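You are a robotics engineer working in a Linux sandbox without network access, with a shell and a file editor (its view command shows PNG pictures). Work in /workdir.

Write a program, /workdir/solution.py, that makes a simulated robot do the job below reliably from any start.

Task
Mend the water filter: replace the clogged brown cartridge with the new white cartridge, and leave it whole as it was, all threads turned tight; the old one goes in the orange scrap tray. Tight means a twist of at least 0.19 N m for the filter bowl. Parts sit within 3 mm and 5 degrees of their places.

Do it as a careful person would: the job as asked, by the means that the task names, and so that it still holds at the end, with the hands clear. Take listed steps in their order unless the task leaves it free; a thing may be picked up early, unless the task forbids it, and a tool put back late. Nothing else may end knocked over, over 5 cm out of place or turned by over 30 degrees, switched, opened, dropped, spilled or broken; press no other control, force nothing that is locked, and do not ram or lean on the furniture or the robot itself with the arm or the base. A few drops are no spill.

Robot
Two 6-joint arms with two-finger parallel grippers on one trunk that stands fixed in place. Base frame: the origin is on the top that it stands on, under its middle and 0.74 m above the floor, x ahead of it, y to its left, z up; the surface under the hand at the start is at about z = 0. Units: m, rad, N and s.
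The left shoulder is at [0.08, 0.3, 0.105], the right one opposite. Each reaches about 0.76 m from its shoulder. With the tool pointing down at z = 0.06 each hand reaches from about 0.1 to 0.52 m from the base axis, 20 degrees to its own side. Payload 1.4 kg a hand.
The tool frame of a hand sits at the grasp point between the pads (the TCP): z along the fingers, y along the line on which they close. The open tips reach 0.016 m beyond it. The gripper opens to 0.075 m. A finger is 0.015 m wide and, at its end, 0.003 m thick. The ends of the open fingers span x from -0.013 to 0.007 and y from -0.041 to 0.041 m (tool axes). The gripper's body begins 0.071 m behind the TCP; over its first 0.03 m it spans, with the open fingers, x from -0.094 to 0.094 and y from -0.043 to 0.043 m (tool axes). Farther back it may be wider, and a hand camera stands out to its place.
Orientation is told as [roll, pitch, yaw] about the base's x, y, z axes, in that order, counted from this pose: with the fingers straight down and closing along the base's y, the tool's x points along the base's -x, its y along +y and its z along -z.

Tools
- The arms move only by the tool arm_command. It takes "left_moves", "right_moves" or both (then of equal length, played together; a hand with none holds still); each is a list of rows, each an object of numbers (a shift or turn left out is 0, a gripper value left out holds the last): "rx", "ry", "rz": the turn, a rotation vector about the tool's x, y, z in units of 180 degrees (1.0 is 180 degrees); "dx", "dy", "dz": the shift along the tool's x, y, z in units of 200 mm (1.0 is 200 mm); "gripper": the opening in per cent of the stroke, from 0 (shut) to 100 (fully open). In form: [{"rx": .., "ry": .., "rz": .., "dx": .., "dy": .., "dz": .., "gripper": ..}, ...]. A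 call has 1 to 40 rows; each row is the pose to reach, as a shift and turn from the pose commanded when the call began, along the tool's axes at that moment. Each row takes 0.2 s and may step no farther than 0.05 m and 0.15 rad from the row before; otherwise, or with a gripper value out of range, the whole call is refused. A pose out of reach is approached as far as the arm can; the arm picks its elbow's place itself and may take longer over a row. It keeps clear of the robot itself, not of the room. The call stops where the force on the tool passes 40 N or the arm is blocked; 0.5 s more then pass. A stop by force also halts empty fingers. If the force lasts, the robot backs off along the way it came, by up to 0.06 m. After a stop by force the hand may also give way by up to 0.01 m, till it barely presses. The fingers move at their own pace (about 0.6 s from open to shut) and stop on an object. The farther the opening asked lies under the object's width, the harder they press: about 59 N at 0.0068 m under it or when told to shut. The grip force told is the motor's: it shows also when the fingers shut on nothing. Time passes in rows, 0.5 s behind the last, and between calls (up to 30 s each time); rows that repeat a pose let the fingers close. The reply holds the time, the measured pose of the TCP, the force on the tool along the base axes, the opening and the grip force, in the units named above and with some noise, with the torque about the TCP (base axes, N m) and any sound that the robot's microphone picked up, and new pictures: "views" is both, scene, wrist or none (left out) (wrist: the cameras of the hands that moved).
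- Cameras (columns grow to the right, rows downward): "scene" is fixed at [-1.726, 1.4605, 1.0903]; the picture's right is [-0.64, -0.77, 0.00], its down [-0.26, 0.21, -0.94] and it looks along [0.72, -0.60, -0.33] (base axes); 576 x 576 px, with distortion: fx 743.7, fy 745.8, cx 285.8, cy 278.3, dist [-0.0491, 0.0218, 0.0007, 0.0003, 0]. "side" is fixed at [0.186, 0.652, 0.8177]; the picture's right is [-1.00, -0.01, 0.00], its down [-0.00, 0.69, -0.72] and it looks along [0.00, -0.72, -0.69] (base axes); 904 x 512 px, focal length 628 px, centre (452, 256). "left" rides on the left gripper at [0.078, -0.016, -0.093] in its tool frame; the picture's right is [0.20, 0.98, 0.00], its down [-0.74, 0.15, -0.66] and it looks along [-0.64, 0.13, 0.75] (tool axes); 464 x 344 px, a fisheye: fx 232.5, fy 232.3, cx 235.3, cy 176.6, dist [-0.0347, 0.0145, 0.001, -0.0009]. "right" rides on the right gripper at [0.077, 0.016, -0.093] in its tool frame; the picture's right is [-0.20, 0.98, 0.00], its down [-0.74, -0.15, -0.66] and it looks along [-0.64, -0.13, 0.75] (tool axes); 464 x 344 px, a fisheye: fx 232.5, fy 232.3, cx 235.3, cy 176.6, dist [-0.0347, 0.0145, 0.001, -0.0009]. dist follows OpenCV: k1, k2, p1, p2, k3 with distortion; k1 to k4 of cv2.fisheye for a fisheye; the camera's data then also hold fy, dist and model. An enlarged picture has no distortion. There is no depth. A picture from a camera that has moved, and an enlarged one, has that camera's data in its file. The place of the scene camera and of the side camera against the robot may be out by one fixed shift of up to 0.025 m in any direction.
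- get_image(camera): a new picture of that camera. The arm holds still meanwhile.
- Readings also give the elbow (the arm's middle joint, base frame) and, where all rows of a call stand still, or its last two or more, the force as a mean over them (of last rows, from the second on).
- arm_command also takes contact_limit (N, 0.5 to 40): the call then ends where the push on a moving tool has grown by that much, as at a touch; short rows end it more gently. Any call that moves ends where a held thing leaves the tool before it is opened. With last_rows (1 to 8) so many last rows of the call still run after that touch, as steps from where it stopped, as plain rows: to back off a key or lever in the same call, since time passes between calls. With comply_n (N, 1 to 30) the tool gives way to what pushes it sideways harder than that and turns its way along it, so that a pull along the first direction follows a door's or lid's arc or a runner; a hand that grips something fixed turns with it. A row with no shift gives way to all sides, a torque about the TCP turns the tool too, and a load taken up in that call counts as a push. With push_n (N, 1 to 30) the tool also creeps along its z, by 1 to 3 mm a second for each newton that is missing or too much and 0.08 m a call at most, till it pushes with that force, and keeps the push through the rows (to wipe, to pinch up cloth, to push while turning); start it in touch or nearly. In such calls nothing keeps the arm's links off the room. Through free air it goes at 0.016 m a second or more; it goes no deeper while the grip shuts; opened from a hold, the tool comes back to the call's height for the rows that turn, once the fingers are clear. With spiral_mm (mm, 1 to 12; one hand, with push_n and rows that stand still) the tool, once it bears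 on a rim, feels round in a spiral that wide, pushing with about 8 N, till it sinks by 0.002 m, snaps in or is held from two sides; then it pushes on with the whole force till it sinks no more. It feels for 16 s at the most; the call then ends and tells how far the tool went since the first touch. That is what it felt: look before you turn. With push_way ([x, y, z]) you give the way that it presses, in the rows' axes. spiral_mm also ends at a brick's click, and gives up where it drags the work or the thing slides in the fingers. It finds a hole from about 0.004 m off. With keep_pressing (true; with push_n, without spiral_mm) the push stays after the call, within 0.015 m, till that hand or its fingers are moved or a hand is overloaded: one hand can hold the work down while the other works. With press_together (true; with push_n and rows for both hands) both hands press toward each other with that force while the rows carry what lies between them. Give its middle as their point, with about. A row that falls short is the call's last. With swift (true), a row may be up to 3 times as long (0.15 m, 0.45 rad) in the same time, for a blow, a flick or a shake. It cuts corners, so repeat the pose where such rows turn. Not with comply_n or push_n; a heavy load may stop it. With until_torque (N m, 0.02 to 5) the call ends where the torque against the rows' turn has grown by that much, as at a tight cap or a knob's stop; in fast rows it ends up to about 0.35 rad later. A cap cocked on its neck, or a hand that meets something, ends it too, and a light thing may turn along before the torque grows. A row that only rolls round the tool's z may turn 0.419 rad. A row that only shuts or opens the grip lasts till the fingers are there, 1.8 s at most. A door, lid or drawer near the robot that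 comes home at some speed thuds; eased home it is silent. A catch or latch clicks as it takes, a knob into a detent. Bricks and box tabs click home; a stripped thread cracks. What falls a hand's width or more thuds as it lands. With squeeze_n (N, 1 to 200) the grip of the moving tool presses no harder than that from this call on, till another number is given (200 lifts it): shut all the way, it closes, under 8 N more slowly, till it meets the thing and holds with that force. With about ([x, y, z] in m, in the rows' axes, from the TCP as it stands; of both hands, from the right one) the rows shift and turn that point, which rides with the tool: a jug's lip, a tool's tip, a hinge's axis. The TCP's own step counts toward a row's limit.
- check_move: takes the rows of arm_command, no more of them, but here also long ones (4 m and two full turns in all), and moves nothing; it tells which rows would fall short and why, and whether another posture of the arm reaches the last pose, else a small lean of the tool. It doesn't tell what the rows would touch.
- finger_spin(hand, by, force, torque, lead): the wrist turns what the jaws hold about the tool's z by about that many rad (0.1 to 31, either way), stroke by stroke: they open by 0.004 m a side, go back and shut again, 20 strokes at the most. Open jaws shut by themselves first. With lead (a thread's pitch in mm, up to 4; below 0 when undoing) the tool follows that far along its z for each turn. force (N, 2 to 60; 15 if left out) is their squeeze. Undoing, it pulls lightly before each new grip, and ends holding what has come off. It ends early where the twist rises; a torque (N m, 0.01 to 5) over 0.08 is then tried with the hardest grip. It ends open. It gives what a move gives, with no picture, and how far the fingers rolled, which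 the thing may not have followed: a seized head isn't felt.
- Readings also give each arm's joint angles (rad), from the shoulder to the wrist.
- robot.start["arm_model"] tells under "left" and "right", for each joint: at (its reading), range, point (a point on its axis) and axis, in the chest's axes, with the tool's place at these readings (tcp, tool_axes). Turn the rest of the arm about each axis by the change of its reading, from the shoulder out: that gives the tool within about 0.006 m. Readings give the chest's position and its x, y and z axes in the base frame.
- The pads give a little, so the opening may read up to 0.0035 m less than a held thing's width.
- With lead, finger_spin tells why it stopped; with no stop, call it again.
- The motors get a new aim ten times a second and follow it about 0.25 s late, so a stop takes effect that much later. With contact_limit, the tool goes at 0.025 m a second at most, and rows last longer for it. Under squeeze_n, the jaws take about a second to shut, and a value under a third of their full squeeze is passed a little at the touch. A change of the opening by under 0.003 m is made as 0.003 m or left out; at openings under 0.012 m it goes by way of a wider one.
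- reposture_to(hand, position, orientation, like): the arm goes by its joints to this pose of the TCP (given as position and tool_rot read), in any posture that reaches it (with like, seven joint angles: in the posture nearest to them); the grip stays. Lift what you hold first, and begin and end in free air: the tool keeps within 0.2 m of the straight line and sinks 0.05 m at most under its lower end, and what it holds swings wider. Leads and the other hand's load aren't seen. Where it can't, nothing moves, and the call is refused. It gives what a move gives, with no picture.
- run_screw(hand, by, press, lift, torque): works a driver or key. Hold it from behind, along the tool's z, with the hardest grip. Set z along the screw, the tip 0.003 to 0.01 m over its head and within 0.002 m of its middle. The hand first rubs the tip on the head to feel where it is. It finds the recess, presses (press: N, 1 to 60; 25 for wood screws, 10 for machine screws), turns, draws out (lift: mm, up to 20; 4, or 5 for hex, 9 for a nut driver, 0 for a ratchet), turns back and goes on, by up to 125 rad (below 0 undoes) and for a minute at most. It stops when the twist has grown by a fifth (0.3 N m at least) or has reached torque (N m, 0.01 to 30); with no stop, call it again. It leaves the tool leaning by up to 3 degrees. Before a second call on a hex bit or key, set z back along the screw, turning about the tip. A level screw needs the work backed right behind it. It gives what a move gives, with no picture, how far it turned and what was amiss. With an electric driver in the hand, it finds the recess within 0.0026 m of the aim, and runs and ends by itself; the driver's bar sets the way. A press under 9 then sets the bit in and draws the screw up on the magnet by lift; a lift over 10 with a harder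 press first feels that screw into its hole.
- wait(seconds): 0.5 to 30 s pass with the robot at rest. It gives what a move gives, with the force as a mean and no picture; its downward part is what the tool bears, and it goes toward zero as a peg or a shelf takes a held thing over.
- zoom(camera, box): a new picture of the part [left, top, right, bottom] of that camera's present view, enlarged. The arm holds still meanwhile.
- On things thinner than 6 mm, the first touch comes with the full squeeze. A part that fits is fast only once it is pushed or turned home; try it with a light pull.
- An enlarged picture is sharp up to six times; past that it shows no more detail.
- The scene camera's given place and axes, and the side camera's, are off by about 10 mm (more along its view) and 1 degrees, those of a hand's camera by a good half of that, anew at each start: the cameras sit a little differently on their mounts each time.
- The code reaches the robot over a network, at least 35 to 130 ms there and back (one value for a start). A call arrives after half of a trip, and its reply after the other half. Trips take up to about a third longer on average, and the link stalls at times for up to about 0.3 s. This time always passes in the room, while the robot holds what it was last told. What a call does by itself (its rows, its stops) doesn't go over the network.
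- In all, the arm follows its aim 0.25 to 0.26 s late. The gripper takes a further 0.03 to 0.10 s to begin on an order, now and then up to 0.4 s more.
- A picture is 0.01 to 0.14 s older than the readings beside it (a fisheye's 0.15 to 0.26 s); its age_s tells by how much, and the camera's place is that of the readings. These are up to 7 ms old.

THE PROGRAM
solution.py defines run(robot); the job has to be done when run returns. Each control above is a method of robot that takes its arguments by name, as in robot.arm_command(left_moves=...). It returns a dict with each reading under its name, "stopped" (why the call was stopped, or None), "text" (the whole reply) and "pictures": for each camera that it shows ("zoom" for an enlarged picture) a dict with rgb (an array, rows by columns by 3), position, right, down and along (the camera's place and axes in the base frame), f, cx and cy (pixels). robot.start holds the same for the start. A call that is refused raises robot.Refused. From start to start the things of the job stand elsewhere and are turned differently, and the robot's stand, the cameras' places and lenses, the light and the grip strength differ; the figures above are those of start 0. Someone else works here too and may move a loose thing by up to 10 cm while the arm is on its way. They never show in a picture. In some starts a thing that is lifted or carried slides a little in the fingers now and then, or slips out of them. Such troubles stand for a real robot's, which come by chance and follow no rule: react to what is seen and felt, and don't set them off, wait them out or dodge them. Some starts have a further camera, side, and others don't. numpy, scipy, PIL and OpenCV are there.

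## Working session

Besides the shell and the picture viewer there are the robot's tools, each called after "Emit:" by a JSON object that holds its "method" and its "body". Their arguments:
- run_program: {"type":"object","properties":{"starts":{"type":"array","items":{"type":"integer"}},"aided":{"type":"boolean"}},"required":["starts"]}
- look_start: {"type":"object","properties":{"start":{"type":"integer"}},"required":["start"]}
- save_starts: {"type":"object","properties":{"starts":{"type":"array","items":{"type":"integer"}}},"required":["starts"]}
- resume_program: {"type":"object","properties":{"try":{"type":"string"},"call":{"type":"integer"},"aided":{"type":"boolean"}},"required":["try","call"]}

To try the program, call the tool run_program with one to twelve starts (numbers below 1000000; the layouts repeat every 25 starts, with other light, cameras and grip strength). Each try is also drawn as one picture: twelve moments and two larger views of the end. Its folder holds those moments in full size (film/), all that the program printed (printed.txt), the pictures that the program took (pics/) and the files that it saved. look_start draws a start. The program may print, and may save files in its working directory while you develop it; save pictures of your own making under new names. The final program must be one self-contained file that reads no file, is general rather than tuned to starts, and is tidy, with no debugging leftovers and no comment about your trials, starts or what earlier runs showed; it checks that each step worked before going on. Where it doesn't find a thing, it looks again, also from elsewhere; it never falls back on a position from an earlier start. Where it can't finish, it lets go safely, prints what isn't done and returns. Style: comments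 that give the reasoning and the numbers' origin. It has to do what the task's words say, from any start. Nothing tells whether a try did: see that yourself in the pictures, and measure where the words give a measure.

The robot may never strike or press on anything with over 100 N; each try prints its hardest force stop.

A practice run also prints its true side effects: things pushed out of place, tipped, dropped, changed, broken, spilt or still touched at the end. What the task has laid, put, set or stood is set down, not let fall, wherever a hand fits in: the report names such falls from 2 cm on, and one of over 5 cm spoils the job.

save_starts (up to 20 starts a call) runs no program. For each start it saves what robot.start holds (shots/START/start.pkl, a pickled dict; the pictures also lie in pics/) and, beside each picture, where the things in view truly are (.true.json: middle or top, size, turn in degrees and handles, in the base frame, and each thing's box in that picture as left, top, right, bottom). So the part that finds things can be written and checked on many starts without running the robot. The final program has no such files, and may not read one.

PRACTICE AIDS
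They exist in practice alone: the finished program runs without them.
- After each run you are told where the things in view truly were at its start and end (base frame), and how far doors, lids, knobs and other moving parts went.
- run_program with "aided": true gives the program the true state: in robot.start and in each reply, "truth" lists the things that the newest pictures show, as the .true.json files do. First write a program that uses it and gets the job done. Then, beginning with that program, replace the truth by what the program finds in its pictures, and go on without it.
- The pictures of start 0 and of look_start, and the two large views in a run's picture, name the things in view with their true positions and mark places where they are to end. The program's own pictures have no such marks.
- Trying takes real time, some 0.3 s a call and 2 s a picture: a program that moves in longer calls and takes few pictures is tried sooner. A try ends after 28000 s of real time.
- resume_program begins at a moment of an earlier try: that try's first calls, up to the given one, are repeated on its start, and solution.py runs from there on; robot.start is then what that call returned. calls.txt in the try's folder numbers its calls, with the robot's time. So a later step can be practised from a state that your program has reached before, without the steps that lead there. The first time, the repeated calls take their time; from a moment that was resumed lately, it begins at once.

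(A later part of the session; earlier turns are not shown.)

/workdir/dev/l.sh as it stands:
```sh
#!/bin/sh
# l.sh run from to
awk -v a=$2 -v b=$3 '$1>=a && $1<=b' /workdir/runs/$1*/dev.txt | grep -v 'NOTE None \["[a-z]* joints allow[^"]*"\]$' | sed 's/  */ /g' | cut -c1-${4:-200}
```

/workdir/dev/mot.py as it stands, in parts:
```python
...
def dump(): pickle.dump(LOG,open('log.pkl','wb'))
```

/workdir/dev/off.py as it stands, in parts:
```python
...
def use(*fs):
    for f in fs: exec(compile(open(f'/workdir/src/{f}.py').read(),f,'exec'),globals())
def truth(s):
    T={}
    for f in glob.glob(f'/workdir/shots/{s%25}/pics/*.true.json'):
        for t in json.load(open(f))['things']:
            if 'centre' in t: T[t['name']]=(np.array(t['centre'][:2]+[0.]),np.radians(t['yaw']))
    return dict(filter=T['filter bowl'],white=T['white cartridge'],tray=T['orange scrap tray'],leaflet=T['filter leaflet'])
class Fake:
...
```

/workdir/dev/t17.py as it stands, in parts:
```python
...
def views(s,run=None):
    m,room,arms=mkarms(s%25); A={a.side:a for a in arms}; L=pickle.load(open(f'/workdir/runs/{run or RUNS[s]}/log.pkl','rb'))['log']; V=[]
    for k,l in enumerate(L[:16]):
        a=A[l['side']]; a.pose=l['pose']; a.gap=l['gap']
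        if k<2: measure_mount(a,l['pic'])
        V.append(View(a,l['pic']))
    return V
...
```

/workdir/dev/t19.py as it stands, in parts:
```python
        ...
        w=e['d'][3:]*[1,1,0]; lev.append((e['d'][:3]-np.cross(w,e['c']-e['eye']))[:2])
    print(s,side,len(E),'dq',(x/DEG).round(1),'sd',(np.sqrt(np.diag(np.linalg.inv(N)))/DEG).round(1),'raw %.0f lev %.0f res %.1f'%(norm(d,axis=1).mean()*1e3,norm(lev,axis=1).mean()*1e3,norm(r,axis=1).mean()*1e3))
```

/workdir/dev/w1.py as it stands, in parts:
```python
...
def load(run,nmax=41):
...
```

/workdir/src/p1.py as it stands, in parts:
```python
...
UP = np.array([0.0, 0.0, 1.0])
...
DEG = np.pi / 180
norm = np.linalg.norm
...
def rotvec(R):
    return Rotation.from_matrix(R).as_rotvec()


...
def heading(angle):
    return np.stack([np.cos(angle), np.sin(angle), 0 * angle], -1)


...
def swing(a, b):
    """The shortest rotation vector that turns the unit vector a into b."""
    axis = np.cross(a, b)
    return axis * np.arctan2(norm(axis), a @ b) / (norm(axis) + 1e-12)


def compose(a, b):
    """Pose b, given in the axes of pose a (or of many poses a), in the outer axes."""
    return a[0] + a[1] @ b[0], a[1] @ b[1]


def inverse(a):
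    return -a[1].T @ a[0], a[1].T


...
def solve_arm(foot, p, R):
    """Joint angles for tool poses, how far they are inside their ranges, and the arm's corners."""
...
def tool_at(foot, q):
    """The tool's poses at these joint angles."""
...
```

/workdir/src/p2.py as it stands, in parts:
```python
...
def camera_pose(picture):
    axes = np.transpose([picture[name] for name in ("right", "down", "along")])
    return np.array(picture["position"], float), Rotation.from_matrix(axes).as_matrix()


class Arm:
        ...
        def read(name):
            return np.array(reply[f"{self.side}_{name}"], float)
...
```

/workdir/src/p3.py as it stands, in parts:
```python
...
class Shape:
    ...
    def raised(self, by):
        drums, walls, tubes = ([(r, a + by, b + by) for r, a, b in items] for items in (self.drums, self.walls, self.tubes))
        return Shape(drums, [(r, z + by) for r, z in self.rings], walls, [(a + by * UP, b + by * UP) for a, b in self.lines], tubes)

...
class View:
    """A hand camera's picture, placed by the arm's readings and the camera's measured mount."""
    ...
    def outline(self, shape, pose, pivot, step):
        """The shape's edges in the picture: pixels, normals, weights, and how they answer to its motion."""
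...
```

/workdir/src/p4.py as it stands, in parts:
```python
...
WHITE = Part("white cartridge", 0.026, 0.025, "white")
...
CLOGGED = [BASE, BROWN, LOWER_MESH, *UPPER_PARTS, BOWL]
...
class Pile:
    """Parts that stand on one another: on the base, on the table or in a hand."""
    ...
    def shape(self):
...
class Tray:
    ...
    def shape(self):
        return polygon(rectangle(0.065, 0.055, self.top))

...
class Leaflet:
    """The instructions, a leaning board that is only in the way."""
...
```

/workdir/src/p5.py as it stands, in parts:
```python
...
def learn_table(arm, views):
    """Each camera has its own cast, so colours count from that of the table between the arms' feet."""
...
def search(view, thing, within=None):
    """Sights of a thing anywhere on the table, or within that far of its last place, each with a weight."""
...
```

```bash
cd /workdir && cat > dev/k1.py <<'E'
# how well do joint offsets explain what the arms see of the filter?
exec(open('/workdir/dev/off.py').read()); use('p1','p2','p3','p4','p5')
from scipy.optimize import least_squares
def samples(run):
    n=int(run.split('start')[1]); T=truth(n); out=[]
    for r in pickle.load(open(f'/workdir/runs/{run}/views.pkl','rb')):
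        F=[f for f in r['fits'] if len(f[0]['lines'])==4 and abs(f[0]['lines'][0][0][0]-.084)<1e-6 and f[3]>.45]
        if not F: continue
        f=max(F,key=lambda f:f[3]); tool=compose(camera_pose(r['pic']),inverse(r['given']))
        top=max(z for _,z in f[0]['rings'])
        out.append(dict(n=r['n'],side=r['side'],tool=tool,seen=f[2],top=top,match=f[3],L=f[4],true=T['filter'][0],gap=r['gap']))
    return out
FEET={'left':np.array([0.06,0.3,0]),'right':np.array([0.06,-0.3,0])}
st=Fake(0).start
FEET={s:np.array(st['arm_model'][s]['point'][0])*[1,1,0] for s in FEET}
def torques(foot,q):
    p,R=tool_at(foot,q); _,_,(sh,el,kn,wr,_)=solve_arm(foot,p,R); out=heading(q[0]); across=heading(q[0]+np.pi/2)
    com=p-0.1*R[:,2]-0.03*R[:,0]; pts=[(com,0.7),((wr+kn)/2,0.7),((el+kn)/2,1.0),((sh+el)/2,1.2)]
    def t(at,ax,k): return sum(np.cross(c-at,-9.8*m*UP)@ax for c,m in pts[:k])
    link=(wr-kn)/norm(wr-kn); back=np.cross(across,link)
    return np.array([0,t(sh,across,4),t(el,across,3),t(kn,across,2),t(wr,-back,1),t(wr,R[:,2],1)])
def resid(s,d,c=0):
    foot=FEET[s['side']]; q=solve_arm(foot,*s['tool'])[0]; tool=tool_at(foot,q+d+c*torques(foot,q))
    seen=compose(tool,compose(inverse(s['tool']),s['seen'])); at=s['top']*.8
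    return np.r_[raised(seen,at)[0]-s['true']-at*UP,seen[1][:2,2]]
if __name__=='__main__':
  for run in sorted(glob.glob('/workdir/runs/029*')+glob.glob('/workdir/runs/030*')):
    run=run.split('/')[-1]; S=samples(run)
    for side in FEET:
        A=[s for s in S if s['side']==side]
        # thin out: one sample for each posture
        B=[]
        for s in A:
            if all(norm(s['tool'][0]-b['tool'][0])+.2*norm(rotvec(s['tool'][1]@b['tool'][1].T))>.05 for b in B): B.append(s)
        if len(B)<3: continue
        W=np.r_[[1/.004]*3,[1/.02]*2]
        r0=np.array([resid(s,np.zeros(6)) for s in B])
        sol=least_squares(lambda d:np.r_[np.concatenate([resid(s,d)*W for s in B]),d/.04],np.zeros(6),loss='soft_l1')
        r1=np.array([resid(s,sol.x) for s in B]); K=np.r_[[1000]*3,[1/DEG]*2]
        print(run,side[0],'%3d'%len(B),'rms',np.round(np.sqrt((r0**2).mean(0))*K,1),'max %2d'%(norm(r0[:,:3],axis=1).max()*1000),'->',np.round(np.sqrt((r1**2).mean(0))*K,1),'max %2d'%(norm(r1[:,:3],axis=1).max()*1000),'d',np.round(sol.x/DEG,1))
E
python3 dev/k1.py
```

```text
029_start25 l  19 rms [3.3 7.2 9.6 0.9 2.1] max 18 -> [2.1 3.9 3.4 0.9 0.7] max 13 d [ 0.3  0.5  0.3  1.1  0.6 -1. ]
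029_start25 r   4 rms [10.4  5.2  1.8  3.   1.3] max 20 -> [2.  1.2 0.9 0.5 0.8] max  3 d [-2.4 -0.6  0.4  1.3  1.4  4.5]
029_start26 r   9 rms [1.9 7.  5.3 2.1 2.2] max 14 -> [1.5 2.4 2.  0.6 0.5] max  5 d [-0.1 -1.6  0.9 -1.2  0.9  2.4]
029_start27 l   3 rms [ 6.3 10.4 41.5  2.8  3.2] max 48 -> [ 4.  10.8  1.8  0.7  0.6] max 19 d [ 0.2  2.1  0.8  1.1 -0.2 -0.1]
029_start27 r   7 rms [2.  2.9 6.6 1.2 2.1] max 15 -> [1.1 1.1 2.9 0.4 0.3] max  5 d [ 1.   0.7 -0.1  0.6 -1.6 -1. ]
029_start31 l  11 rms [3.5 6.5 2.5 1.7 0.8] max  9 -> [1.6 1.1 1.2 0.5 0.4] max  3 d [ 0.7 -0.5  0.6  0.8 -0.6 -1.6]
029_start31 r   3 rms [5.1 4.1 4.1 1.  0.9] max  8 -> [1.2 1.3 1.5 0.6 0.3] max  2 d [ 0.1 -0.2  1.  -1.   0.9  1. ]
029_start33 l   3 rms [4.8 3.5 0.7 1.9 1.4] max  8 -> [0.6 0.6 0.5 0.8 0.2] max  1 d [ 0.  -0.7  0.6 -0.6 -2.4  1.9]
029_start33 r   7 rms [4.6 8.2 2.2 2.6 0.3] max 16 -> [1.3 4.5 0.9 0.4 0.3] max 10 d [ 2.1  0.3  0.1 -1.  -2.7 -0.2]
029_start34 r  16 rms [ 7.6 15.1 20.3  1.7  4.3] max 36 -> [ 2.4  2.8 11.   0.9  0.9] max 35 d [-1.4  0.9  0.4  3.   0.5  0.1]
030_start28 r   9 rms [10.1  3.5  4.7  1.   0.9] max 16 -> [2.6 2.3 1.4 0.7 0.4] max  5 d [ 1.6 -0.7  0.6 -0.9 -1.8  1.8]
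030_start35 l   7 rms [8.  6.1 5.6 1.6 1.1] max 24 -> [6.3 3.6 4.5 1.6 0.9] max 16 d [-0.2 -0.1 -0.4  0.4 -0.8  4. ]
030_start35 r  10 rms [ 5.1 10.4  5.8  4.   1.3] max 17 -> [1.8 1.4 1.  0.5 0.4] max  3 d [ 2.7 -0.2  0.5 -2.2 -4.  -0.4]
030_start36 l   6 rms [ 4.2 10.9  1.9  2.5  1.8] max 19 -> [2.6 1.8 1.8 0.5 0.2] max  8 d [-3.  -1.4  1.  -2.2  1.3 -0.6]
030_start36 r  11 rms [ 7.  15.6  5.6  3.   1.5] max 26 -> [1.5 3.2 1.  0.4 0.4] max 10 d [ 2.5  0.3 -0.2 -2.3 -1.8 -1.5]
030_start37 l   4 rms [6.9 8.2 1.2 1.2 1.2] max 15 -> [2.9 1.  0.5 0.5 0.2] max  5 d [-2.4 -0.8  0.6 -1.3  0.1 -0.4]
030_start37 r  12 rms [7.4 9.8 2.3 0.7 0.9] max 21 -> [1.9 3.2 1.3 0.3 0.3] max 10 d [ 1.2  0.2  0.4 -1.7 -0.1 -0.3]
030_start38 l  13 rms [7.6 6.6 5.3 2.3 2.4] max 16 -> [1.7 1.7 1.4 0.3 0.4] max  5 d [-0.4  0.7 -0.2  0.9  2.6  1.5]
030_start39 l  13 rms [4.3 4.6 4.2 1.1 1.1] max 16 -> [2.3 2.5 0.7 0.4 0.3] max  8 d [-1.3  0.3  0.6 -1.   2.4 -1.7]
030_start39 r   5 rms [2.  7.7 6.9 1.3 1.9] max 15 -> [2.6 0.8 4.1 1.  0.3] max  9 d [-1.5  0.9  0.3  0.8  0.  -0.7]
030_start44 l   3 rms [4.5 1.  1.3 2.8 0.2] max  5 -> [1.1 0.6 1.6 0.4 0.3] max  2 d [-1.3 -1.6  0.8 -1.3  1.1  0.7]
030_start44 r  15 rms [ 4.9  6.5 12.3  1.   3.3] max 27 -> [1.8 6.7 1.6 0.6 0.6] max 24 d [ 0.8  1.  -0.7  2.  -3.   1.1]
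030_start47 l   4 rms [4.8 6.9 4.4 2.4 1. ] max 17 -> [2.  2.9 2.9 0.9 0.1] max  7 d [ 1.5  1.3 -0.1  0.3 -1.1  3.2]
030_start47 r  17 rms [2.6 4.3 9.6 3.3 1.3] max 18 -> [1.5 3.1 1.3 0.8 0.5] max 12 d [ 0.9  1.3 -0.7  0.3 -1.8 -3. ]
030_start51 r  15 rms [2.1 6.6 7.1 2.7 2.1] max 16 -> [1.1 2.6 2.5 0.7 0.6] max  6 d [-0.3 -2.6  1.7 -1.8  1.1  2.3]
```

```bash
cd /workdir && cat > dev/k2.py <<'E'
# cache survey sightings
exec(open('/workdir/dev/k1.py').read().split("if __name__")[0])
from multiprocessing import Pool
class A: pass
def load(run):
    out=[]; R=pickle.load(open(f'/workdir/runs/{run}/views.pkl','rb'))
    for r in R:
        if r['n']>41: break
        a=A(); a.given_camera=r['given']; a.camera=r['camera']; a.gap=r['gap']; a.side=r['side']; out.append(View(a,r['pic']))
    for side in('left','right'):
        vs=[v for v in out if v.arm.side==side]; learn_table(vs[0].arm,vs)
        for v in vs: v.arm.table_tint=vs[0].arm.table_tint
    return out
def one(run):
    cv2.setNumThreads(1)
    views=load(run); out=[]
    for key,th in dict(filter=Pile(CLOGGED),white=Pile([WHITE]),tray=Tray(),leaflet=Leaflet()).items():
        if key=='filter': th.loose=0.
        for k,v in enumerate(views):
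            for w,s in search(v,th):
                _,_,wt,sl=v.outline(th.shape(),s.pose,th.pivot,th.step)
                out.append(dict(key=key,k=k,side=v.arm.side,tool=v.tool,eye=v.eye,pose=s.pose,match=s.match,L=s.length,w=w,wt=wt,slopes=sl,pivot=th.pivot))
    return run,(out,samples(run))
if __name__=='__main__':
    runs=[r.split('/')[-1] for r in sorted(glob.glob('/workdir/runs/026*')+glob.glob('/workdir/runs/029*')+glob.glob('/workdir/runs/030*'))]
    pickle.dump(dict(Pool(4).map(one,runs)),open('/workdir/dev/k2.pkl','wb'))
E
nproc; time OMP_NUM_THREADS=1 python3 dev/k2.py
```

```text
2
real	1m18.796s
user	2m33.166s
sys	0m1.790s
```

```bash
cd /workdir && cat > dev/k3.py <<'E'
exec(open('/workdir/dev/k1.py').read().split("if __name__")[0])
DATA=pickle.load(open('/workdir/dev/k2.pkl','rb'))
def calib(S,px=1.5,prior=np.array([1.5,1,1,2,2,2])*DEG,loss='cauchy',floor=0):
    keys=sorted({s['key'] for s in S}); sides=['left','right']
    for s in S:
        M=(s['slopes']*np.sqrt(s['wt']/s['wt'].sum())[:,None])[:,[5,0,1,2,3,4]]
        s['firm']=np.linalg.qr(np.vstack([M,1e-3*np.eye(6)]),mode='r')[1:,1:]/px
        s['q']=solve_arm(FEET[s['side']],*s['tool'])[0]; s['rel']=compose(inverse(s['tool']),s['pose'])
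    def f(x,each=False):
        r=[]
        for s in S:
            d=x[6*sides.index(s['side']):][:6]; k=12+2*keys.index(s['key'])
            p,R=compose(tool_at(FEET[s['side']],s['q']+d),s['rel'])
            r.append(s['firm']@np.r_[p+R@s['pivot']-s['pivot']-np.r_[x[k:k+2],0],swing(UP,R[:,2])[:2]])
        return r if each else np.r_[np.concatenate(r),x[:12]/np.tile(prior,2)]
    x0=np.r_[np.zeros(12),np.concatenate([np.median([s['pose'][0][:2] for s in S if s['key']==k],0) for k in keys])]
    sol=least_squares(f,x0,loss='soft_l1',x_scale=.01)
    if loss!='soft_l1': sol=least_squares(f,sol.x,loss=loss,x_scale=.01)
    return dict(left=sol.x[:6],right=sol.x[6:12]),{k:sol.x[12+2*i:][:2] for i,k in enumerate(keys)},f(sol.x,True)
def thin(A):
    B=[]
    for s in A:
        if all(norm(s['tool'][0]-b['tool'][0])+.2*norm(rotvec(s['tool'][1]@b['tool'][1].T))>.05 for b in B): B.append(s)
    return B
if __name__=='__main__':
  R0=[];R1=[];K=np.r_[[1000]*3,[1/DEG]*2]; t0=time.time()
  for run,(S,C) in DATA.items():
    d,P,res=calib(S,*[float(a) for a in sys.argv[1:2]]); T=truth(int(run.split('start')[1]))
    print(run,len(S),'res %.1f'%np.median([norm(r) for r in res]),' '.join('%s%s'%(k[0],np.round((P[k]-T[k][0][:2])*1000).astype(int)) for k in P))
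    for side in FEET:
        B=thin([s for s in C if s['side']==side and s['n']>41 and s['tool'][0][2]<.31 and s['match']>.5])
        if not B: continue
        r0=np.array([resid(s,np.zeros(6)) for s in B]); r1=np.array([resid(s,d[side]) for s in B]); R0+=list(r0); R1+=list(r1)
        print('    ',side[0],'%3d'%len(B),'rms',np.round(np.sqrt((r0**2).mean(0))*K,1),'max %2d'%(norm(r0[:,:3],axis=1).max()*1000),'->',np.round(np.sqrt((r1**2).mean(0))*K,1),'max %2d'%(norm(r1[:,:3],axis=1).max()*1000),'d',np.round(d[side]/DEG,1))
  for R in (R0,R1): R=np.array(R); print(np.round(np.sqrt((R**2).mean(0))*K,1),'mean',np.round(R.mean(0)*K,1),np.percentile(norm(R[:,:3],axis=1),[50,90,99])*1000)
  print(time.time()-t0)
E
python3 dev/k3.py
```

```text
026_start0 11 res 0.7 f[-7  5] l[-2  4] t[-19 -12] w[-8  4]
     l   2 rms [3.  7.5 8.5 0.1 2.9] max 12 -> [1.7 5.2 5.4 0.8 2.5] max  8 d [-0.   0.1  0.1  0.6  0.6  1.1]
026_start1 14 res 0.7 f[  7 -10] l[-1 -2] t[ 9 -5] w[13 -4]
     r   6 rms [1.2 4.4 6.7 2.3 2.3] max 10 -> [7.5 3.3 2.  0.2 1.1] max 10 d [-0.1 -0.4 -0.7 -0.8 -0.4  2.6]
026_start3 11 res 0.8 f[8 4] l[21 20] t[11  4] w[11 -7]
     l   2 rms [0.1 8.1 2.5 2.2 1.6] max  8 -> [3.1 3.6 2.  1.4 0.5] max  5 d [ 1.1 -0.1  0.1  1.3  0.8  3.8]
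     r  11 rms [9.7 5.1 3.4 0.6 1.9] max 15 -> [14.2  4.3 10.6  0.4  1.1] max 20 d [-0.3 -0.2 -1.  -1.5 -0.5  2. ]
026_start6 14 res 0.8 f[5 1] l[12 -2] t[7 1] w[6 4]
     l   7 rms [2.  5.4 3.2 1.5 0.6] max  8 -> [3.9 2.6 2.2 1.  0.4] max  6 d [ 0.9  0.   0.1  0.4 -0.2 -0.2]
026_start7 16 res 1.2 f[-1  6] l[  6 -10] t[-16  -8] w[-6 11]
     l   8 rms [ 8.6 12.6 14.1  1.2  3.7] max 23 -> [ 7.2  6.7 10.9  1.2  2.2] max 17 d [-0.3  0.1  0.2  1.1  0.2  6.1]
     r   4 rms [ 7.5 24.7  7.4  3.3  3.8] max 28 -> [2.6 7.4 6.  1.  1.7] max 11 d [-1.3 -0.3 -0.3  3.4 -1.4  4.7]
026_start8 16 res 0.8 f[ 2 -1] l[0 6] t[1 2] w[0 1]
029_start25 11 res 0.9 f[-4  5] l[-2 -1] t[-16  -1] w[-7  1]
     l  18 rms [2.8 7.4 9.4 1.  2.1] max 18 -> [3.3 4.2 5.5 1.9 1.1] max 14 d [0.  0.1 0.2 0.7 0.7 1.4]
     r   3 rms [3.8 5.  2.1 2.5 1.4] max  7 -> [2.2 6.5 5.4 1.7 0.3] max  9 d [ 0.1 -0.6 -0.6  1.7 -0.   6.6]
029_start26 15 res 0.8 f[ 3 -8] l[-5  1] t[ 5 -8] w[ 9 -6]
     r   8 rms [1.7 5.7 5.4 2.3 2.2] max 12 -> [4.7 4.9 2.4 0.6 1. ] max 10 d [-0.4 -0.6 -0.6 -0.5  0.3  2. ]
029_start27 14 res 0.6 f[-2 -1] l[-4 -4] t[-4  1] w[-5  1]
     r   5 rms [2.  2.1 3.  1.3 2.2] max  4 -> [4.5 2.5 3.2 0.5 0.6] max  8 d [ 0.4 -0.3 -0.2  1.3 -1.1 -1.3]
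029_start31 14 res 0.7 f[6 3] l[ 81 118] t[6 0] w[6 5]
     l  10 rms [2.8 6.8 2.5 1.7 0.8] max  9 -> [2.1 2.7 4.  1.4 0.6] max  6 d [ 0.3 -0.4 -0.2  0.9 -0.1 -0.3]
     r   2 rms [6.1 0.5 4.4 1.2 0.3] max  8 -> [ 6.3  5.7 10.7  0.1  1.4] max 14 d [-0.3 -0.4 -0.6 -0.3 -0.2  2.9]
029_start33 19 res 0.9 f[0 0] l[3 4] t[1 2] w[ 1 -2]
     l   2 rms [5.7 3.9 0.8 1.7 1.6] max  8 -> [2.7 1.1 1.4 0.1 0.3] max  3 d [ 1.  -0.2 -0.  -0.4 -2.8  1.5]
     r   6 rms [4.6 6.3 2.2 2.7 0.3] max 10 -> [ 7.7  2.9 11.4  1.9  1.6] max 16 d [ 0.  -0.3 -1.6  0.2 -0.7  0.2]
029_start34 10 res 1.5 f[25 -4] l[-6 -1] t[  2 -15] w[ 1 -5]
     l   2 rms [3.3 9.  1.3 0.7 2.6] max 10 -> [2.2 9.8 2.6 0.3 2.6] max 11 d [-0.6 -0.  -0.3 -0.7 -0.4  4.7]
     r  15 rms [ 7.8 15.7 19.   1.8  4.2] max 29 -> [16.5  3.8  9.9  1.2  1. ] max 34 d [-2.6  0.3  0.6  2.7 -0.9  0.6]
030_start28 11 res 0.7 f[-11   4] l[-12   2] t[1 4] w[-6 -2]
     l   1 rms [1.5 8.  2.  1.7 1. ] max  8 -> [11.5  5.5  3.2  0.7  1.2] max 13 d [ 0.7 -0.3 -0.1  3.3  0.5  2. ]
     r   9 rms [10.1  3.5  4.7  1.   0.9] max 16 -> [4.6 5.4 6.4 2.  1.3] max 11 d [ 0.3 -0.2 -0.6 -1.1  0.6  2.4]
030_start35 16 res 1.1 f[-11  -3] l[ 3 15] t[7 0] w[3 1]
     l   6 rms [3.1 3.3 5.7 1.6 1.1] max 11 -> [4.4 3.4 5.6 0.6 0.6] max 11 d [ 0.6 -0.1 -0.1  0.3 -0.6  3.7]
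     r  10 rms [ 5.1 10.4  5.8  4.   1.3] max 17 -> [7.2 1.9 5.6 2.9 1.1] max 12 d [ 0.2 -0.2 -0.9 -1.5 -0.7 -0.2]
030_start36 10 res 0.7 f[13 -1] l[12 -2] t[10  2] w[11  0]
     l   4 rms [1.5 9.4 1.8 2.7 1.7] max 10 -> [9.9 3.2 0.9 1.  0.6] max 11 d [-0.   0.2  0.  -3.   0.3 -0.3]
     r  10 rms [ 7.3 14.7  4.5  3.   1.5] max 20 -> [14.6  2.3  6.7  1.5  1.6] max 18 d [-0.3 -0.2 -0.7 -2.3 -0.4 -0.6]
030_start37 14 res 0.6 f[11 -3] l[13 -9] t[ 8 -3] w[ 9 -2]
     l   2 rms [4.2 7.5 1.1 1.1 1.1] max 10 -> [7.4 3.2 1.4 0.4 1. ] max  8 d [-0.2 -0.  -0.1 -2.  -0.6 -0.1]
     r  11 rms [7.5 8.3 2.  0.6 0.9] max 16 -> [13.7  2.   7.1  0.4  1.1] max 18 d [-0.7 -0.3 -0.2 -1.4  0.2  0.1]
030_start38 9 res 0.9 f[10 -2] l[14 -9] t[6 0]
     l  12 rms [7.8 6.3 4.2 2.4 2.4] max 14 -> [2.1 4.2 6.7 0.6 2.2] max 10 d [ 0.4 -0.3 -0.3 -0.1  1.5  2.3]
030_start39 15 res 0.6 f[-5  2] l[-3  4] t[-11  -3] w[-7 -3]
     l  12 rms [3.6 3.  4.4 1.2 1.2] max  8 -> [6.6 1.3 7.7 0.6 1.4] max 12 d [ 0.1 -0.1 -0.2 -0.7  0.6 -0.1]
     r   3 rms [2.5 7.9 2.9 1.6 1.6] max 10 -> [7.3 1.4 2.3 0.5 0.8] max  8 d [-0.5 -0.3  0.1  1.4  0.6 -0.7]
030_start41 7 res 1.3 f[-4 -6] l[ -6 -17] t[-16  -4]
     l   1 rms [2.1 4.3 2.  1.6 1. ] max  5 -> [1.6 9.8 2.2 1.6 3.6] max 10 d [-0.3  0.1 -0.1 -2.4 -1.5 -0.1]
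     r   1 rms [39.2 32.9  3.8  0.2  7.4] max 51 -> [29.9 17.1  4.5  2.   2. ] max 34 d [ 0.7 -0.1 -0.5 -1.8  0.4  4.5]
030_start44 13 res 1.0 f[-1  3] l[ 5 -1] t[ 2 -1] w[0 5]
     l   2 rms [4.  1.  0.5 2.7 0.2] max  5 -> [2.1 1.5 4.9 0.3 0.7] max  6 d [-0.8 -1.6 -0.4 -0.6  0.5  0.8]
     r  14 rms [ 2.7  5.6 12.   0.9  3.4] max 15 -> [ 9.8  3.  10.9  0.6  2.5] max 18 d [-0.8 -0.1 -0.3  0.8 -1.5  0.7]
030_start47 15 res 0.7 f[-8 -1] l[-3 -5] t[-2 -6] w[-4 -5]
     l   3 rms [1.9 2.7 1.7 2.7 0.4] max  4 -> [7.3 1.7 1.4 1.1 0.2] max  9 d [ 0.6 -0.2  0.1  1.4 -1.2  2.8]
     r  16 rms [2.7 3.9 9.1 3.4 1.2] max 12 -> [ 3.7  4.5 13.   1.   1.7] max 17 d [-0.2 -0.3 -0.5  0.7  0.  -3.5]
030_start51 15 res 1.0 f[17  1] l[10  4] t[ 8 13] w[14  5]
     r  14 rms [2.2 5.4 7.2 2.8 2.1] max 15 -> [11.8  3.4  8.9  0.5  0.7] max 17 d [ 0.4 -0.1 -2.5 -0.4  0.8  1.8]
[6.  8.7 8.  2.1 2.2] mean [ 0.7 -2.5  2.8  0.8  0.4] [10.3504 20.4774 28.3099]
[8.9 4.1 7.7 1.2 1.4] mean [ 5.8 -1.   5.9  0.1 -0.2] [11.0901 17.2045 23.2893]
13.544355869293213
```

```bash
cd /workdir && sh dev/l.sh 030_start28 470 560 210 | head -130
```

```text
 470 565.0 . l n15 p [160.4 59.1 349.7] aim-p [-0.9 0.1 -0.2] [-0.3 -0.1 -0.3] F [ 0.4 -1.8 1.9] T [50.0 30.0 30.0] gap 53.9 Y-81/73
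 470 565.0 . r n15 p [177.6 -40.2 324.9] aim-p [-0.9 -1.4 -2.8] [0.1 -0.1 0.4] F [0.4 1.9 1.5] T [-50.0 10.0 -70.0] gap 50.8 Y-81/73
 471 565.7 . l n1 p [160.3 58.9 349.8] aim-p [0.1 0.2 -0.1] [-0.0 -0.0 0.1] F [-0.2 0.4 -2.7] T [-20.0 -50.0 30.0] gap 53.9 Y-81/73
 471 565.7 . r n1 p [176.7 -39.3 327.0] aim-p [0.9 -0.9 -2.1] [-0.0 0.2 -0.3] F [ 0. -1.2 -2.3] T [0.0 -80.0 40.0] gap 50.8 Y-81/73
 472 566.5 . l n1 g0 30 p [160.7 59.2 350.2] aim-p [-0.3 -0.1 -0.5] [0.0 0.0 -0.1] F [ 0.6 0.1 -2.5] T [-40.0 -30.0 -10.0] gap 54.0 Y-81/73
 473 567.7 . r n1 g0 30 p [175.6 -39.5 327.1] aim-p [2.0 -0.7 -2.2] [0.1 0.0 -0.5] F [ 1.1 -1.2 -1.9] T [20.0 -20.0 90.0] gap 51.2 Y-81/73
 474 568.7 . l n2 p [165.1 89.0 349.8] aim-p [-4.9 0.1 0.2] [-0.1 -0.3 -1.3] F [ 0. -1.7 1.4] T [-10.0 10.0 50.0] gap 54.0 Y-81/73
 474 568.7 . r n2 p [181.2 -68.1 324.6] aim-p [-3.8 -2.0 -1.7] [0.1 -0.2 1.2] F [-1.1 0.8 1.8] T [-20.0 70.0 -50.0] gap 51.2 Y-81/73
 475 568.7 LOOK l tray(219 -97 14 t0) whit(101 461 16 t0) resi(467 -196 16 t0) mesh(467 -197 34 t0) carb(467 -196 51 t0) top (468 -196 69 t0) bowl(481 4 73 t0 y-81) brow(168 -57 333 t87) mesh(169 80 343 t89)
 475 568.7 fit 0.84 L0.22 at [165.5 68.9 352.7] moved [0.1 -0.2 0.4] lean [-1.7 57.3] <- measure_load
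 475 568.7 fit 0.85 L0.22 at [165.5 68.7 352.9] moved [0.1 -0.4 0.6] lean [-1.7 57.3] <- measure_load
 476 568.7 LOOK r tray(219 -97 14 t0) whit(101 461 16 t0) resi(467 -196 16 t0) mesh(467 -197 34 t0) carb(467 -196 51 t0) top (468 -196 69 t0) bowl(481 4 73 t0 y-81) brow(166 -57 333 t87) mesh(167 80 343 t89)
 476 568.7 fit 0.57 L0.17 at [178.9 -69.7 321.6] moved [-0.3 0.1 0.9] lean [1.3 57.2] <- measure_load
 476 568.7 fit 0.62 L0.17 at [179.2 -68.6 323.1] moved [-0.0 1.2 2.4] lean [1.3 57.1] <- measure_load
 476 568.7 > recover
 476 568.7 STEP ['bas', 'bow', 'res+upp+car+str', 'whi'] ['low', 'bro']
 476 568.7 > scrap right 0.8738
 478 574.1 . l n23 p [322.3 448.9 333.5] aim-p [-2.5 1.1 -3.5] [0.4 1.0 0.3] F [-1.3 -1. -3.8] T [30.0 -70.0 20.0] gap 53.7 Y-81/73
 480 578.7 . r n19 p [234.2 -92.1 90.2] aim-p [-2.0 -2.4 -3.6] [-0.6 0.8 -0.7] F [-1.2 -0.3 -0.3] T [-20.0 -80.0 10.0] gap 50.8 Y-81/73
 481 578.7 LOOK r tray(219 -97 14 t0) whit(101 461 16 t0) resi(467 -196 16 t0) mesh(467 -197 34 t0) carb(467 -196 51 t0) top (468 -196 69 t0) bowl(481 4 73 t0 y-81) brow(231 -88 77 t179) mesh(328 449 317 t40)
 481 578.7 fit 0.72 L0.17 at [233.2 -93.9 88.9] moved [0.2 0.1 -1.3] lean [0.5 0.2] <- measure_load
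 481 578.7 fit 0.76 L0.18 at [233.7 -93.6 88.5] moved [0.6 0.4 -1.8] lean [0.7 0.3] <- measure_load
 481 578.7 fit 0.92 L0.30 at [222.2 -101.8 -9.9] moved [-8.8 -6.1 -9.9] lean [1.6 0.2] <- find
 482 580.0 . r n3 p [224.6 -100.8 79.1] aim-p [0.9 2.1 -1.3] [0.8 -0.1 -0.3] F [1.5 3.4 0. ] T [-70.0 20.0 10.0] gap 50.8 Y-81/73
 483 580.0 LOOK r tray(219 -97 14 t0) whit(101 461 16 t0) resi(467 -196 16 t0) mesh(467 -197 34 t0) carb(467 -196 51 t0) brow(221 -97 65 t178) top (468 -196 69 t0) bowl(481 4 73 t0 y-81) mesh(328 449 317 t40)
 483 580.0 fit 0.67 L0.17 at [223.8 -102.3 77.6] moved [0.3 0.4 -0.3] lean [-1.7 -0.4] <- measure_load
 483 580.0 fit 0.72 L0.18 at [224.8 -101.1 76.2] moved [1.3 1.6 -1.8] lean [-1.2 0.4] <- measure_load
 483 580.0 fit 0.83 L0.32 at [222.5 -99.8 -9.4] moved [0.3 2.0 0.5] lean [1.5 -0.0] <- follow
 484 581.7 . r n5 p [223.3 -97.3 44.5] aim-p [0.9 1.1 -3.2] [0.3 0.4 -0.4] F [ 1.4 -1.5 1.7] T [-90.0 0.0 40.0] gap 50.8 Y-81/73
 485 581.7 LOOK r tray(219 -97 14 t0) whit(101 461 16 t0) resi(467 -196 16 t0) brow(221 -94 31 t179) mesh(467 -197 34 t0) carb(467 -196 51 t0) top (468 -196 69 t0) bowl(481 4 73 t0 y-81) mesh(328 449 317 t40)
 485 581.7 fit 0.69 L0.17 at [223.3 -98.1 43.3] moved [0.9 0.7 0.1] lean [-1.3 0.3] <- measure_load
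 485 581.7 fit 0.70 L0.17 at [223.5 -97.9 43.0] moved [1.1 1.0 -0.2] lean [-1.1 0.4] <- measure_load
 485 581.7 fit 0.83 L0.35 at [223.7 -98.1 -7.7] moved [1.2 1.7 1.7] lean [1.4 0.1] <- follow
 485 581.7 > lower right 0.0300
 486 582.5 . r n1 p [222.9 -97.8 41.5] aim-p [1.3 1.6 -2.7] [0.4 0.3 -0.4] F [ 0.1 -0.6 2.5] T [-60.0 40.0 10.0] gap 50.8 Y-81/73
 487 583.3 . r n1 p [223.4 -97.6 39.2] aim-p [0.8 1.4 -2.9] [0.3 0.4 -0.3] F [ 1.4 -0.8 2. ] T [-60.0 10.0 40.0] gap 50.8 Y-81/73
 488 584.0 . r n1 p [223.9 -97.7 37.0] aim-p [0.3 1.5 -3.2] [0.4 0.3 -0.3] F [-0.3 0.4 1.9] T [-80.0 -10.0 20.0] gap 50.8 Y-81/73
 489 584.8 . r n1 p [224.1 -97.5 34.2] aim-p [0.1 1.3 -2.9] [0.4 0.3 -0.3] F [-0.7 -0.7 1.4] T [-30.0 0.0 0.0] gap 50.8 Y-81/73
 490 585.5 . r n1 p [224.0 -97.3 33.5] aim-p [0.2 1.1 -4.7] [0.3 0.3 -0.3] F [ 1. 0.1 11. ] T [-40.0 -50.0 -30.0] gap 50.8 Y-81/73
 490 585.5 < lower 0.0108
 490 585.5 > withdraw right 0.0660
 491 586.3 . r n1 p [224.7 -96.6 34.1] aim-p [-0.7 -0.7 -0.6] [-0.1 0.1 -0.1] F [-2.2 -2.4 -1.4] T [30.0 -40.0 20.0] gap 50.8 Y-81/73
 492 587.2 . r n1 g88 200 p [224.4 -96.4 34.4] aim-p [-0.4 -0.9 -0.9] [-0.1 0.2 -0.2] F [ 0.9 0.4 -1. ] T [10.0 -40.0 10.0] gap 65.8
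 493 589.4 . r n8 p [219.0 -105.6 94.9] aim-p [-1.2 -1.5 -1.0] [-0.1 0.4 0.2] F [ 0.3 0.5 -2.8] T [10.0 -60.0 -40.0] gap 65.8
 493 589.4 > recover
 493 589.4 STEP ['bas', 'bow', 'res+upp+car+str', 'whi'] ['low', None]
 493 589.4 > stack left white cartridge 1.8280
 495 594.3 . r n21 p [321.0 -450.5 333.2] aim-p [-1.2 0.5 -3.2] [-0.0 0.6 0.1] F [ 1.3 -0.1 -0.8] T [-40.0 -50.0 -40.0] gap 65.8
 497 598.2 . l n16 p [97.1 464.5 92.3] aim-p [-0.6 -2.3 -2.6] [-0.2 0.2 0.7] F [0.2 2.3 1.4] T [20.0 -40.0 -20.0] gap 53.4
 498 598.2 fit 0.85 L0.22 at [96.5 466.6 72.2] moved [0.1 -0.1 -0.4] lean [-1.6 -2.0] <- measure_load
 498 598.2 fit 0.85 L0.22 at [96.3 466.9 71.8] moved [0.0 0.2 -0.8] lean [-1.4 -2.6] <- measure_load
 498 598.2 fit 0.79 L0.18 at [89.7 477.7 4.0] moved [-6.2 12.8 4.0] lean [1.6 -3.0] <- find
 498 598.2 > centre left white cartridge 0.0700 0.0030
 499 599.5 . l n3 p [93.3 470.3 92.1] aim-p [0.1 3.7 2.1] [1.0 0.2 0.4] F [ 0.5 -1.9 -1.9] T [-50.0 -20.0 -20.0] gap 53.4
 500 599.5 fit 0.83 L0.22 at [91.4 473.2 72.2] moved [-0.0 0.1 -0.1] lean [1.5 -2.6] <- measure_load
 500 599.5 fit 0.84 L0.22 at [91.2 473.7 71.6] moved [-0.2 0.5 -0.6] lean [1.8 -3.3] <- measure_load
 500 599.5 fit 0.82 L0.20 at [90.1 479.1 5.1] moved [0.4 1.4 1.1] lean [1.5 -3.2] <- follow
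 500 599.5 > centre left white cartridge 0.0370 0.0010
 501 601.1 . l n5 p [92.3 472.1 60.8] aim-p [-1.6 3.5 0.4] [0.5 0.4 -0.4] F [-0.3 0.4 1.5] T [-50.0 -40.0 40.0] gap 53.4
 502 601.1 fit 0.81 L0.22 at [90.2 474.8 40.6] moved [0.2 -0.2 0.1] lean [1.8 -3.1] <- measure_load
 502 601.1 fit 0.84 L0.22 at [90.2 475.0 40.5] moved [0.1 -0.1 -0.1] lean [1.9 -3.4] <- measure_load
 502 601.1 fit 0.83 L0.16 at [90.2 478.7 4.5] moved [0.1 -0.4 -0.6] lean [1.5 -3.0] <- follow
 503 602.2 . l n2 p [92.1 473.2 60.2] aim-p [1.4 3.9 1.7] [0.7 -0.5 -0.5] F [ 0.1 -2.5 -2.4] T [-50.0 40.0 20.0] gap 53.4
 504 602.2 fit 0.82 L0.22 at [90.4 475.6 40.1] moved [-0.0 0.0 -0.0] lean [1.7 -2.7] <- measure_load
 504 602.2 fit 0.83 L0.22 at [90.4 475.6 40.2] moved [0.0 -0.0 0.1] lean [1.6 -2.6] <- measure_load
 504 602.2 fit 0.64 L0.17 at [90.1 477.5 3.7] moved [-0.1 -1.2 -0.7] lean [1.6 -2.9] <- follow
 505 604.7 . l n9 p [92.3 473.3 48.5] aim-p [1.1 1.8 -2.1] [0.6 -0.4 -0.2] F [-1.3 -3.1 13.2] T [120.0 -190.0 50.0] gap 53.4
 505 604.7 > press left 
 506 605.9 . l n1 g0 200 p [92.7 473.2 48.7] aim-p [0.7 1.9 -2.3] [0.5 -0.4 0.0] F [ 0.9 1.5 11. ] T [-100.0 40.0 60.0] gap 53.2
 507 606.7 . l n1 p [92.2 473.1 48.4] aim-p [1.2 2.1 -3.5] [0.4 -0.4 -0.1] F [ 0.3 0. 17.4] T [-110.0 -10.0 70.0] gap 53.2
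 508 607.4 . l n1 p [92.5 472.4 47.2] aim-p [0.9 2.9 -3.8] [0.4 -0.4 0.1] F [-1. -0.2 20.4] T [-90.0 -110.0 30.0] gap 53.2
 509 608.2 . l n1 p [92.9 472.2 46.4] aim-p [0.4 3.2 -4.5] [0.4 -0.4 0.2] F [-1.4 -1. 23.2] T [-180.0 -190.0 20.0] gap 53.2
 510 608.9 . l n1 p [92.2 471.5 45.4] aim-p [1.1 3.9 -5.0] [0.7 -0.3 0.1] F [-1.9 -3.7 27.5] T [-70.0 -320.0 60.0] gap 53.2
 511 609.7 . l n1 p [92.2 470.2 44.2] aim-p [1.0 5.3 -5.3] [0.9 -0.4 0.2] F [-2. -1.5 30.7] T [-70.0 -360.0 -30.0] gap 53.2
 512 610.4 . l n1 p [92.5 472.6 47.2] aim-p [-0.3 -2.4 -3.0] [-0.8 0.1 0.1] F [-0.5 0.5 18. ] T [-160.0 -210.0 0.0] gap 53.2
 513 610.4 fit 0.91 L0.22 at [90.6 475.1 27.1] moved [-0.2 0.3 -0.1] lean [1.5 -3.2] <- measure_load
 513 610.4 fit 0.91 L0.22 at [90.4 475.4 26.7] moved [-0.3 0.6 -0.4] lean [1.6 -3.6] <- measure_load
 513 610.4 fit 0.35 L0.09 at [87.9 480.6 8.3] moved [-2.2 3.1 4.5] lean [1.5 -2.9] <- follow
 513 610.4 fit 0.00 L0.00 at [82.8 492.2 -0.9] moved [-7.3 14.6 -4.6] lean [2.4 -2.9] <- follow
 513 610.4 ! TROUBLE the white cartridge was lost from sight
 513 610.4 > recover
 514 612.3 . l n6 p [97.0 459.5 87.0] aim-p [0.4 1.1 3.8] [0.4 -0.4 0.4] F [ 0.1 -0.4 -2.9] T [30.0 50.0 -40.0] gap 53.2
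 514 612.3 STEP ['bas', 'bow', 'res+upp+car+str', 'whi'] ['low', None]
 514 612.3 > stack left white cartridge 1.8407
 516 613.4 . l n2 p [95.0 463.8 86.8] aim-p [0.0 2.5 3.5] [0.8 0.1 -0.1] F [ 0.2 -2. -1. ] T [30.0 20.0 -10.0] gap 53.2
 517 613.4 fit 0.93 L0.22 at [94.0 465.5 66.0] moved [-0.1 0.1 -0.1] lean [-1.2 -0.9] <- measure_load
 517 613.4 fit 0.91 L0.22 at [94.0 465.6 66.0] moved [-0.1 0.1 -0.1] lean [-1.3 -0.9] <- measure_load
 517 613.4 fit 0.37 L0.19 at [92.1 469.4 4.1] moved [-2.4 0.7 4.1] lean [0.2 1.2] <- find
 517 613.4 fit 0.17 L0.29 at [267.1 502.8 -4.9] moved [15.1 9.8 -4.9] lean [0.8 0.7] <- search
 517 613.4 > seek white cartridge
 519 617.5 . l n16 p [317.7 449.3 325.9] aim-p [2.1 0.7 4.1] [1.3 -0.4 -0.7] F [-1.7 -0.2 -4.2] T [-30.0 -30.0 50.0] gap 53.2
 521 620.7 . r n13 p [321.3 -300.8 333.9] aim-p [-1.3 0.8 -3.9] [0.9 0.4 -0.2] F [1. 1.5 2.1] T [-70.0 -60.0 -30.0] gap 65.8
 524 623.8 . r n12 p [206.1 -86.1 329.5] aim-p [3.0 -0.9 0.5] [0.2 -0.4 -0.6] F [ 1.7 -0.9 -0.7] T [-30.0 40.0 40.0] gap 65.8
 527 630.3 . r n29 p [207.0 -85.6 331.1] aim-p [2.1 -1.4 -1.1] [-0.6 -0.7 0.1] F [ 1. -1.7 -2.4] T [70.0 60.0 40.0] gap 65.8
 530 633.4 . r n12 p [320.4 -299.6 331.6] aim-p [-0.4 -0.4 -1.6] [-0.4 0.1 0.3] F [ 1. 0.2 -1.8] T [30.0 -60.0 -40.0] gap 65.8
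 533 636.5 . r n12 p [208.0 -511.7 330.9] aim-p [1.1 -1.3 -0.9] [-0.2 -0.1 0.3] F [-0.3 0.9 0.4] T [10.0 60.0 -50.0] gap 65.8
 536 643.0 . r n29 p [207.7 -512.4 329.4] aim-p [1.4 -0.6 0.6] [0.3 -0.6 -0.1] F [0.6 0.1 0. ] T [-70.0 30.0 -30.0] gap 65.8
 539 647.3 . r n18 p [321.3 -446.9 331.6] aim-p [-1.5 -3.1 -1.6] [-0.7 0.3 -0.1] F [-0.4 -1.1 2.1] T [0.0 -50.0 10.0] gap 65.8
 541 650.7 . r n11 p [340.6 -449.9 330.0] aim-p [1.9 -0.3 0.0] [-0.0 -0.9 -0.2] F [1. 0.9 0.8] T [0.0 70.0 30.0] gap 65.8
 544 654.2 . r n14 p [339.0 -149.2 329.7] aim-p [3.5 -0.6 0.3] [0.3 -0.5 -0.6] F [-0.9 -1.6 -2.5] T [-30.0 60.0 60.0] gap 65.8
 547 657.5 . r n13 p [103.1 -40.4 333.8] aim-p [2.0 -3.5 -3.8] [-0.7 -0.4 -0.2] F [ 1.3 0.5 -0.9] T [80.0 30.0 30.0] gap 65.8
 550 662.5 . r n21 p [102.7 -44.3 329.4] aim-p [2.4 0.4 0.6] [0.5 -0.6 -0.3] F [ 1.2 -0.9 -1.3] T [-60.0 40.0 20.0] gap 65.8
 553 665.8 . r n13 p [340.7 -149.0 330.2] aim-p [1.8 -0.8 -0.2] [0.9 0.0 -0.3] F [-0.4 -1.1 -2.6] T [-80.0 10.0 -30.0] gap 65.8
 556 669.3 . r n14 p [341.0 -449.8 329.8] aim-p [1.5 -0.4 0.2] [-0.3 -0.4 0.5] F [-2.4 1.1 -3.1] T [10.0 70.0 -50.0] gap 65.8
 559 673.5 . r n17 p [149.0 -546.4 333.0] aim-p [-0.1 2.1 -3.0] [0.6 -0.4 -0.0] F [ 0.3 0.9 -3.1] T [-80.0 40.0 -20.0] gap 65.8
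```

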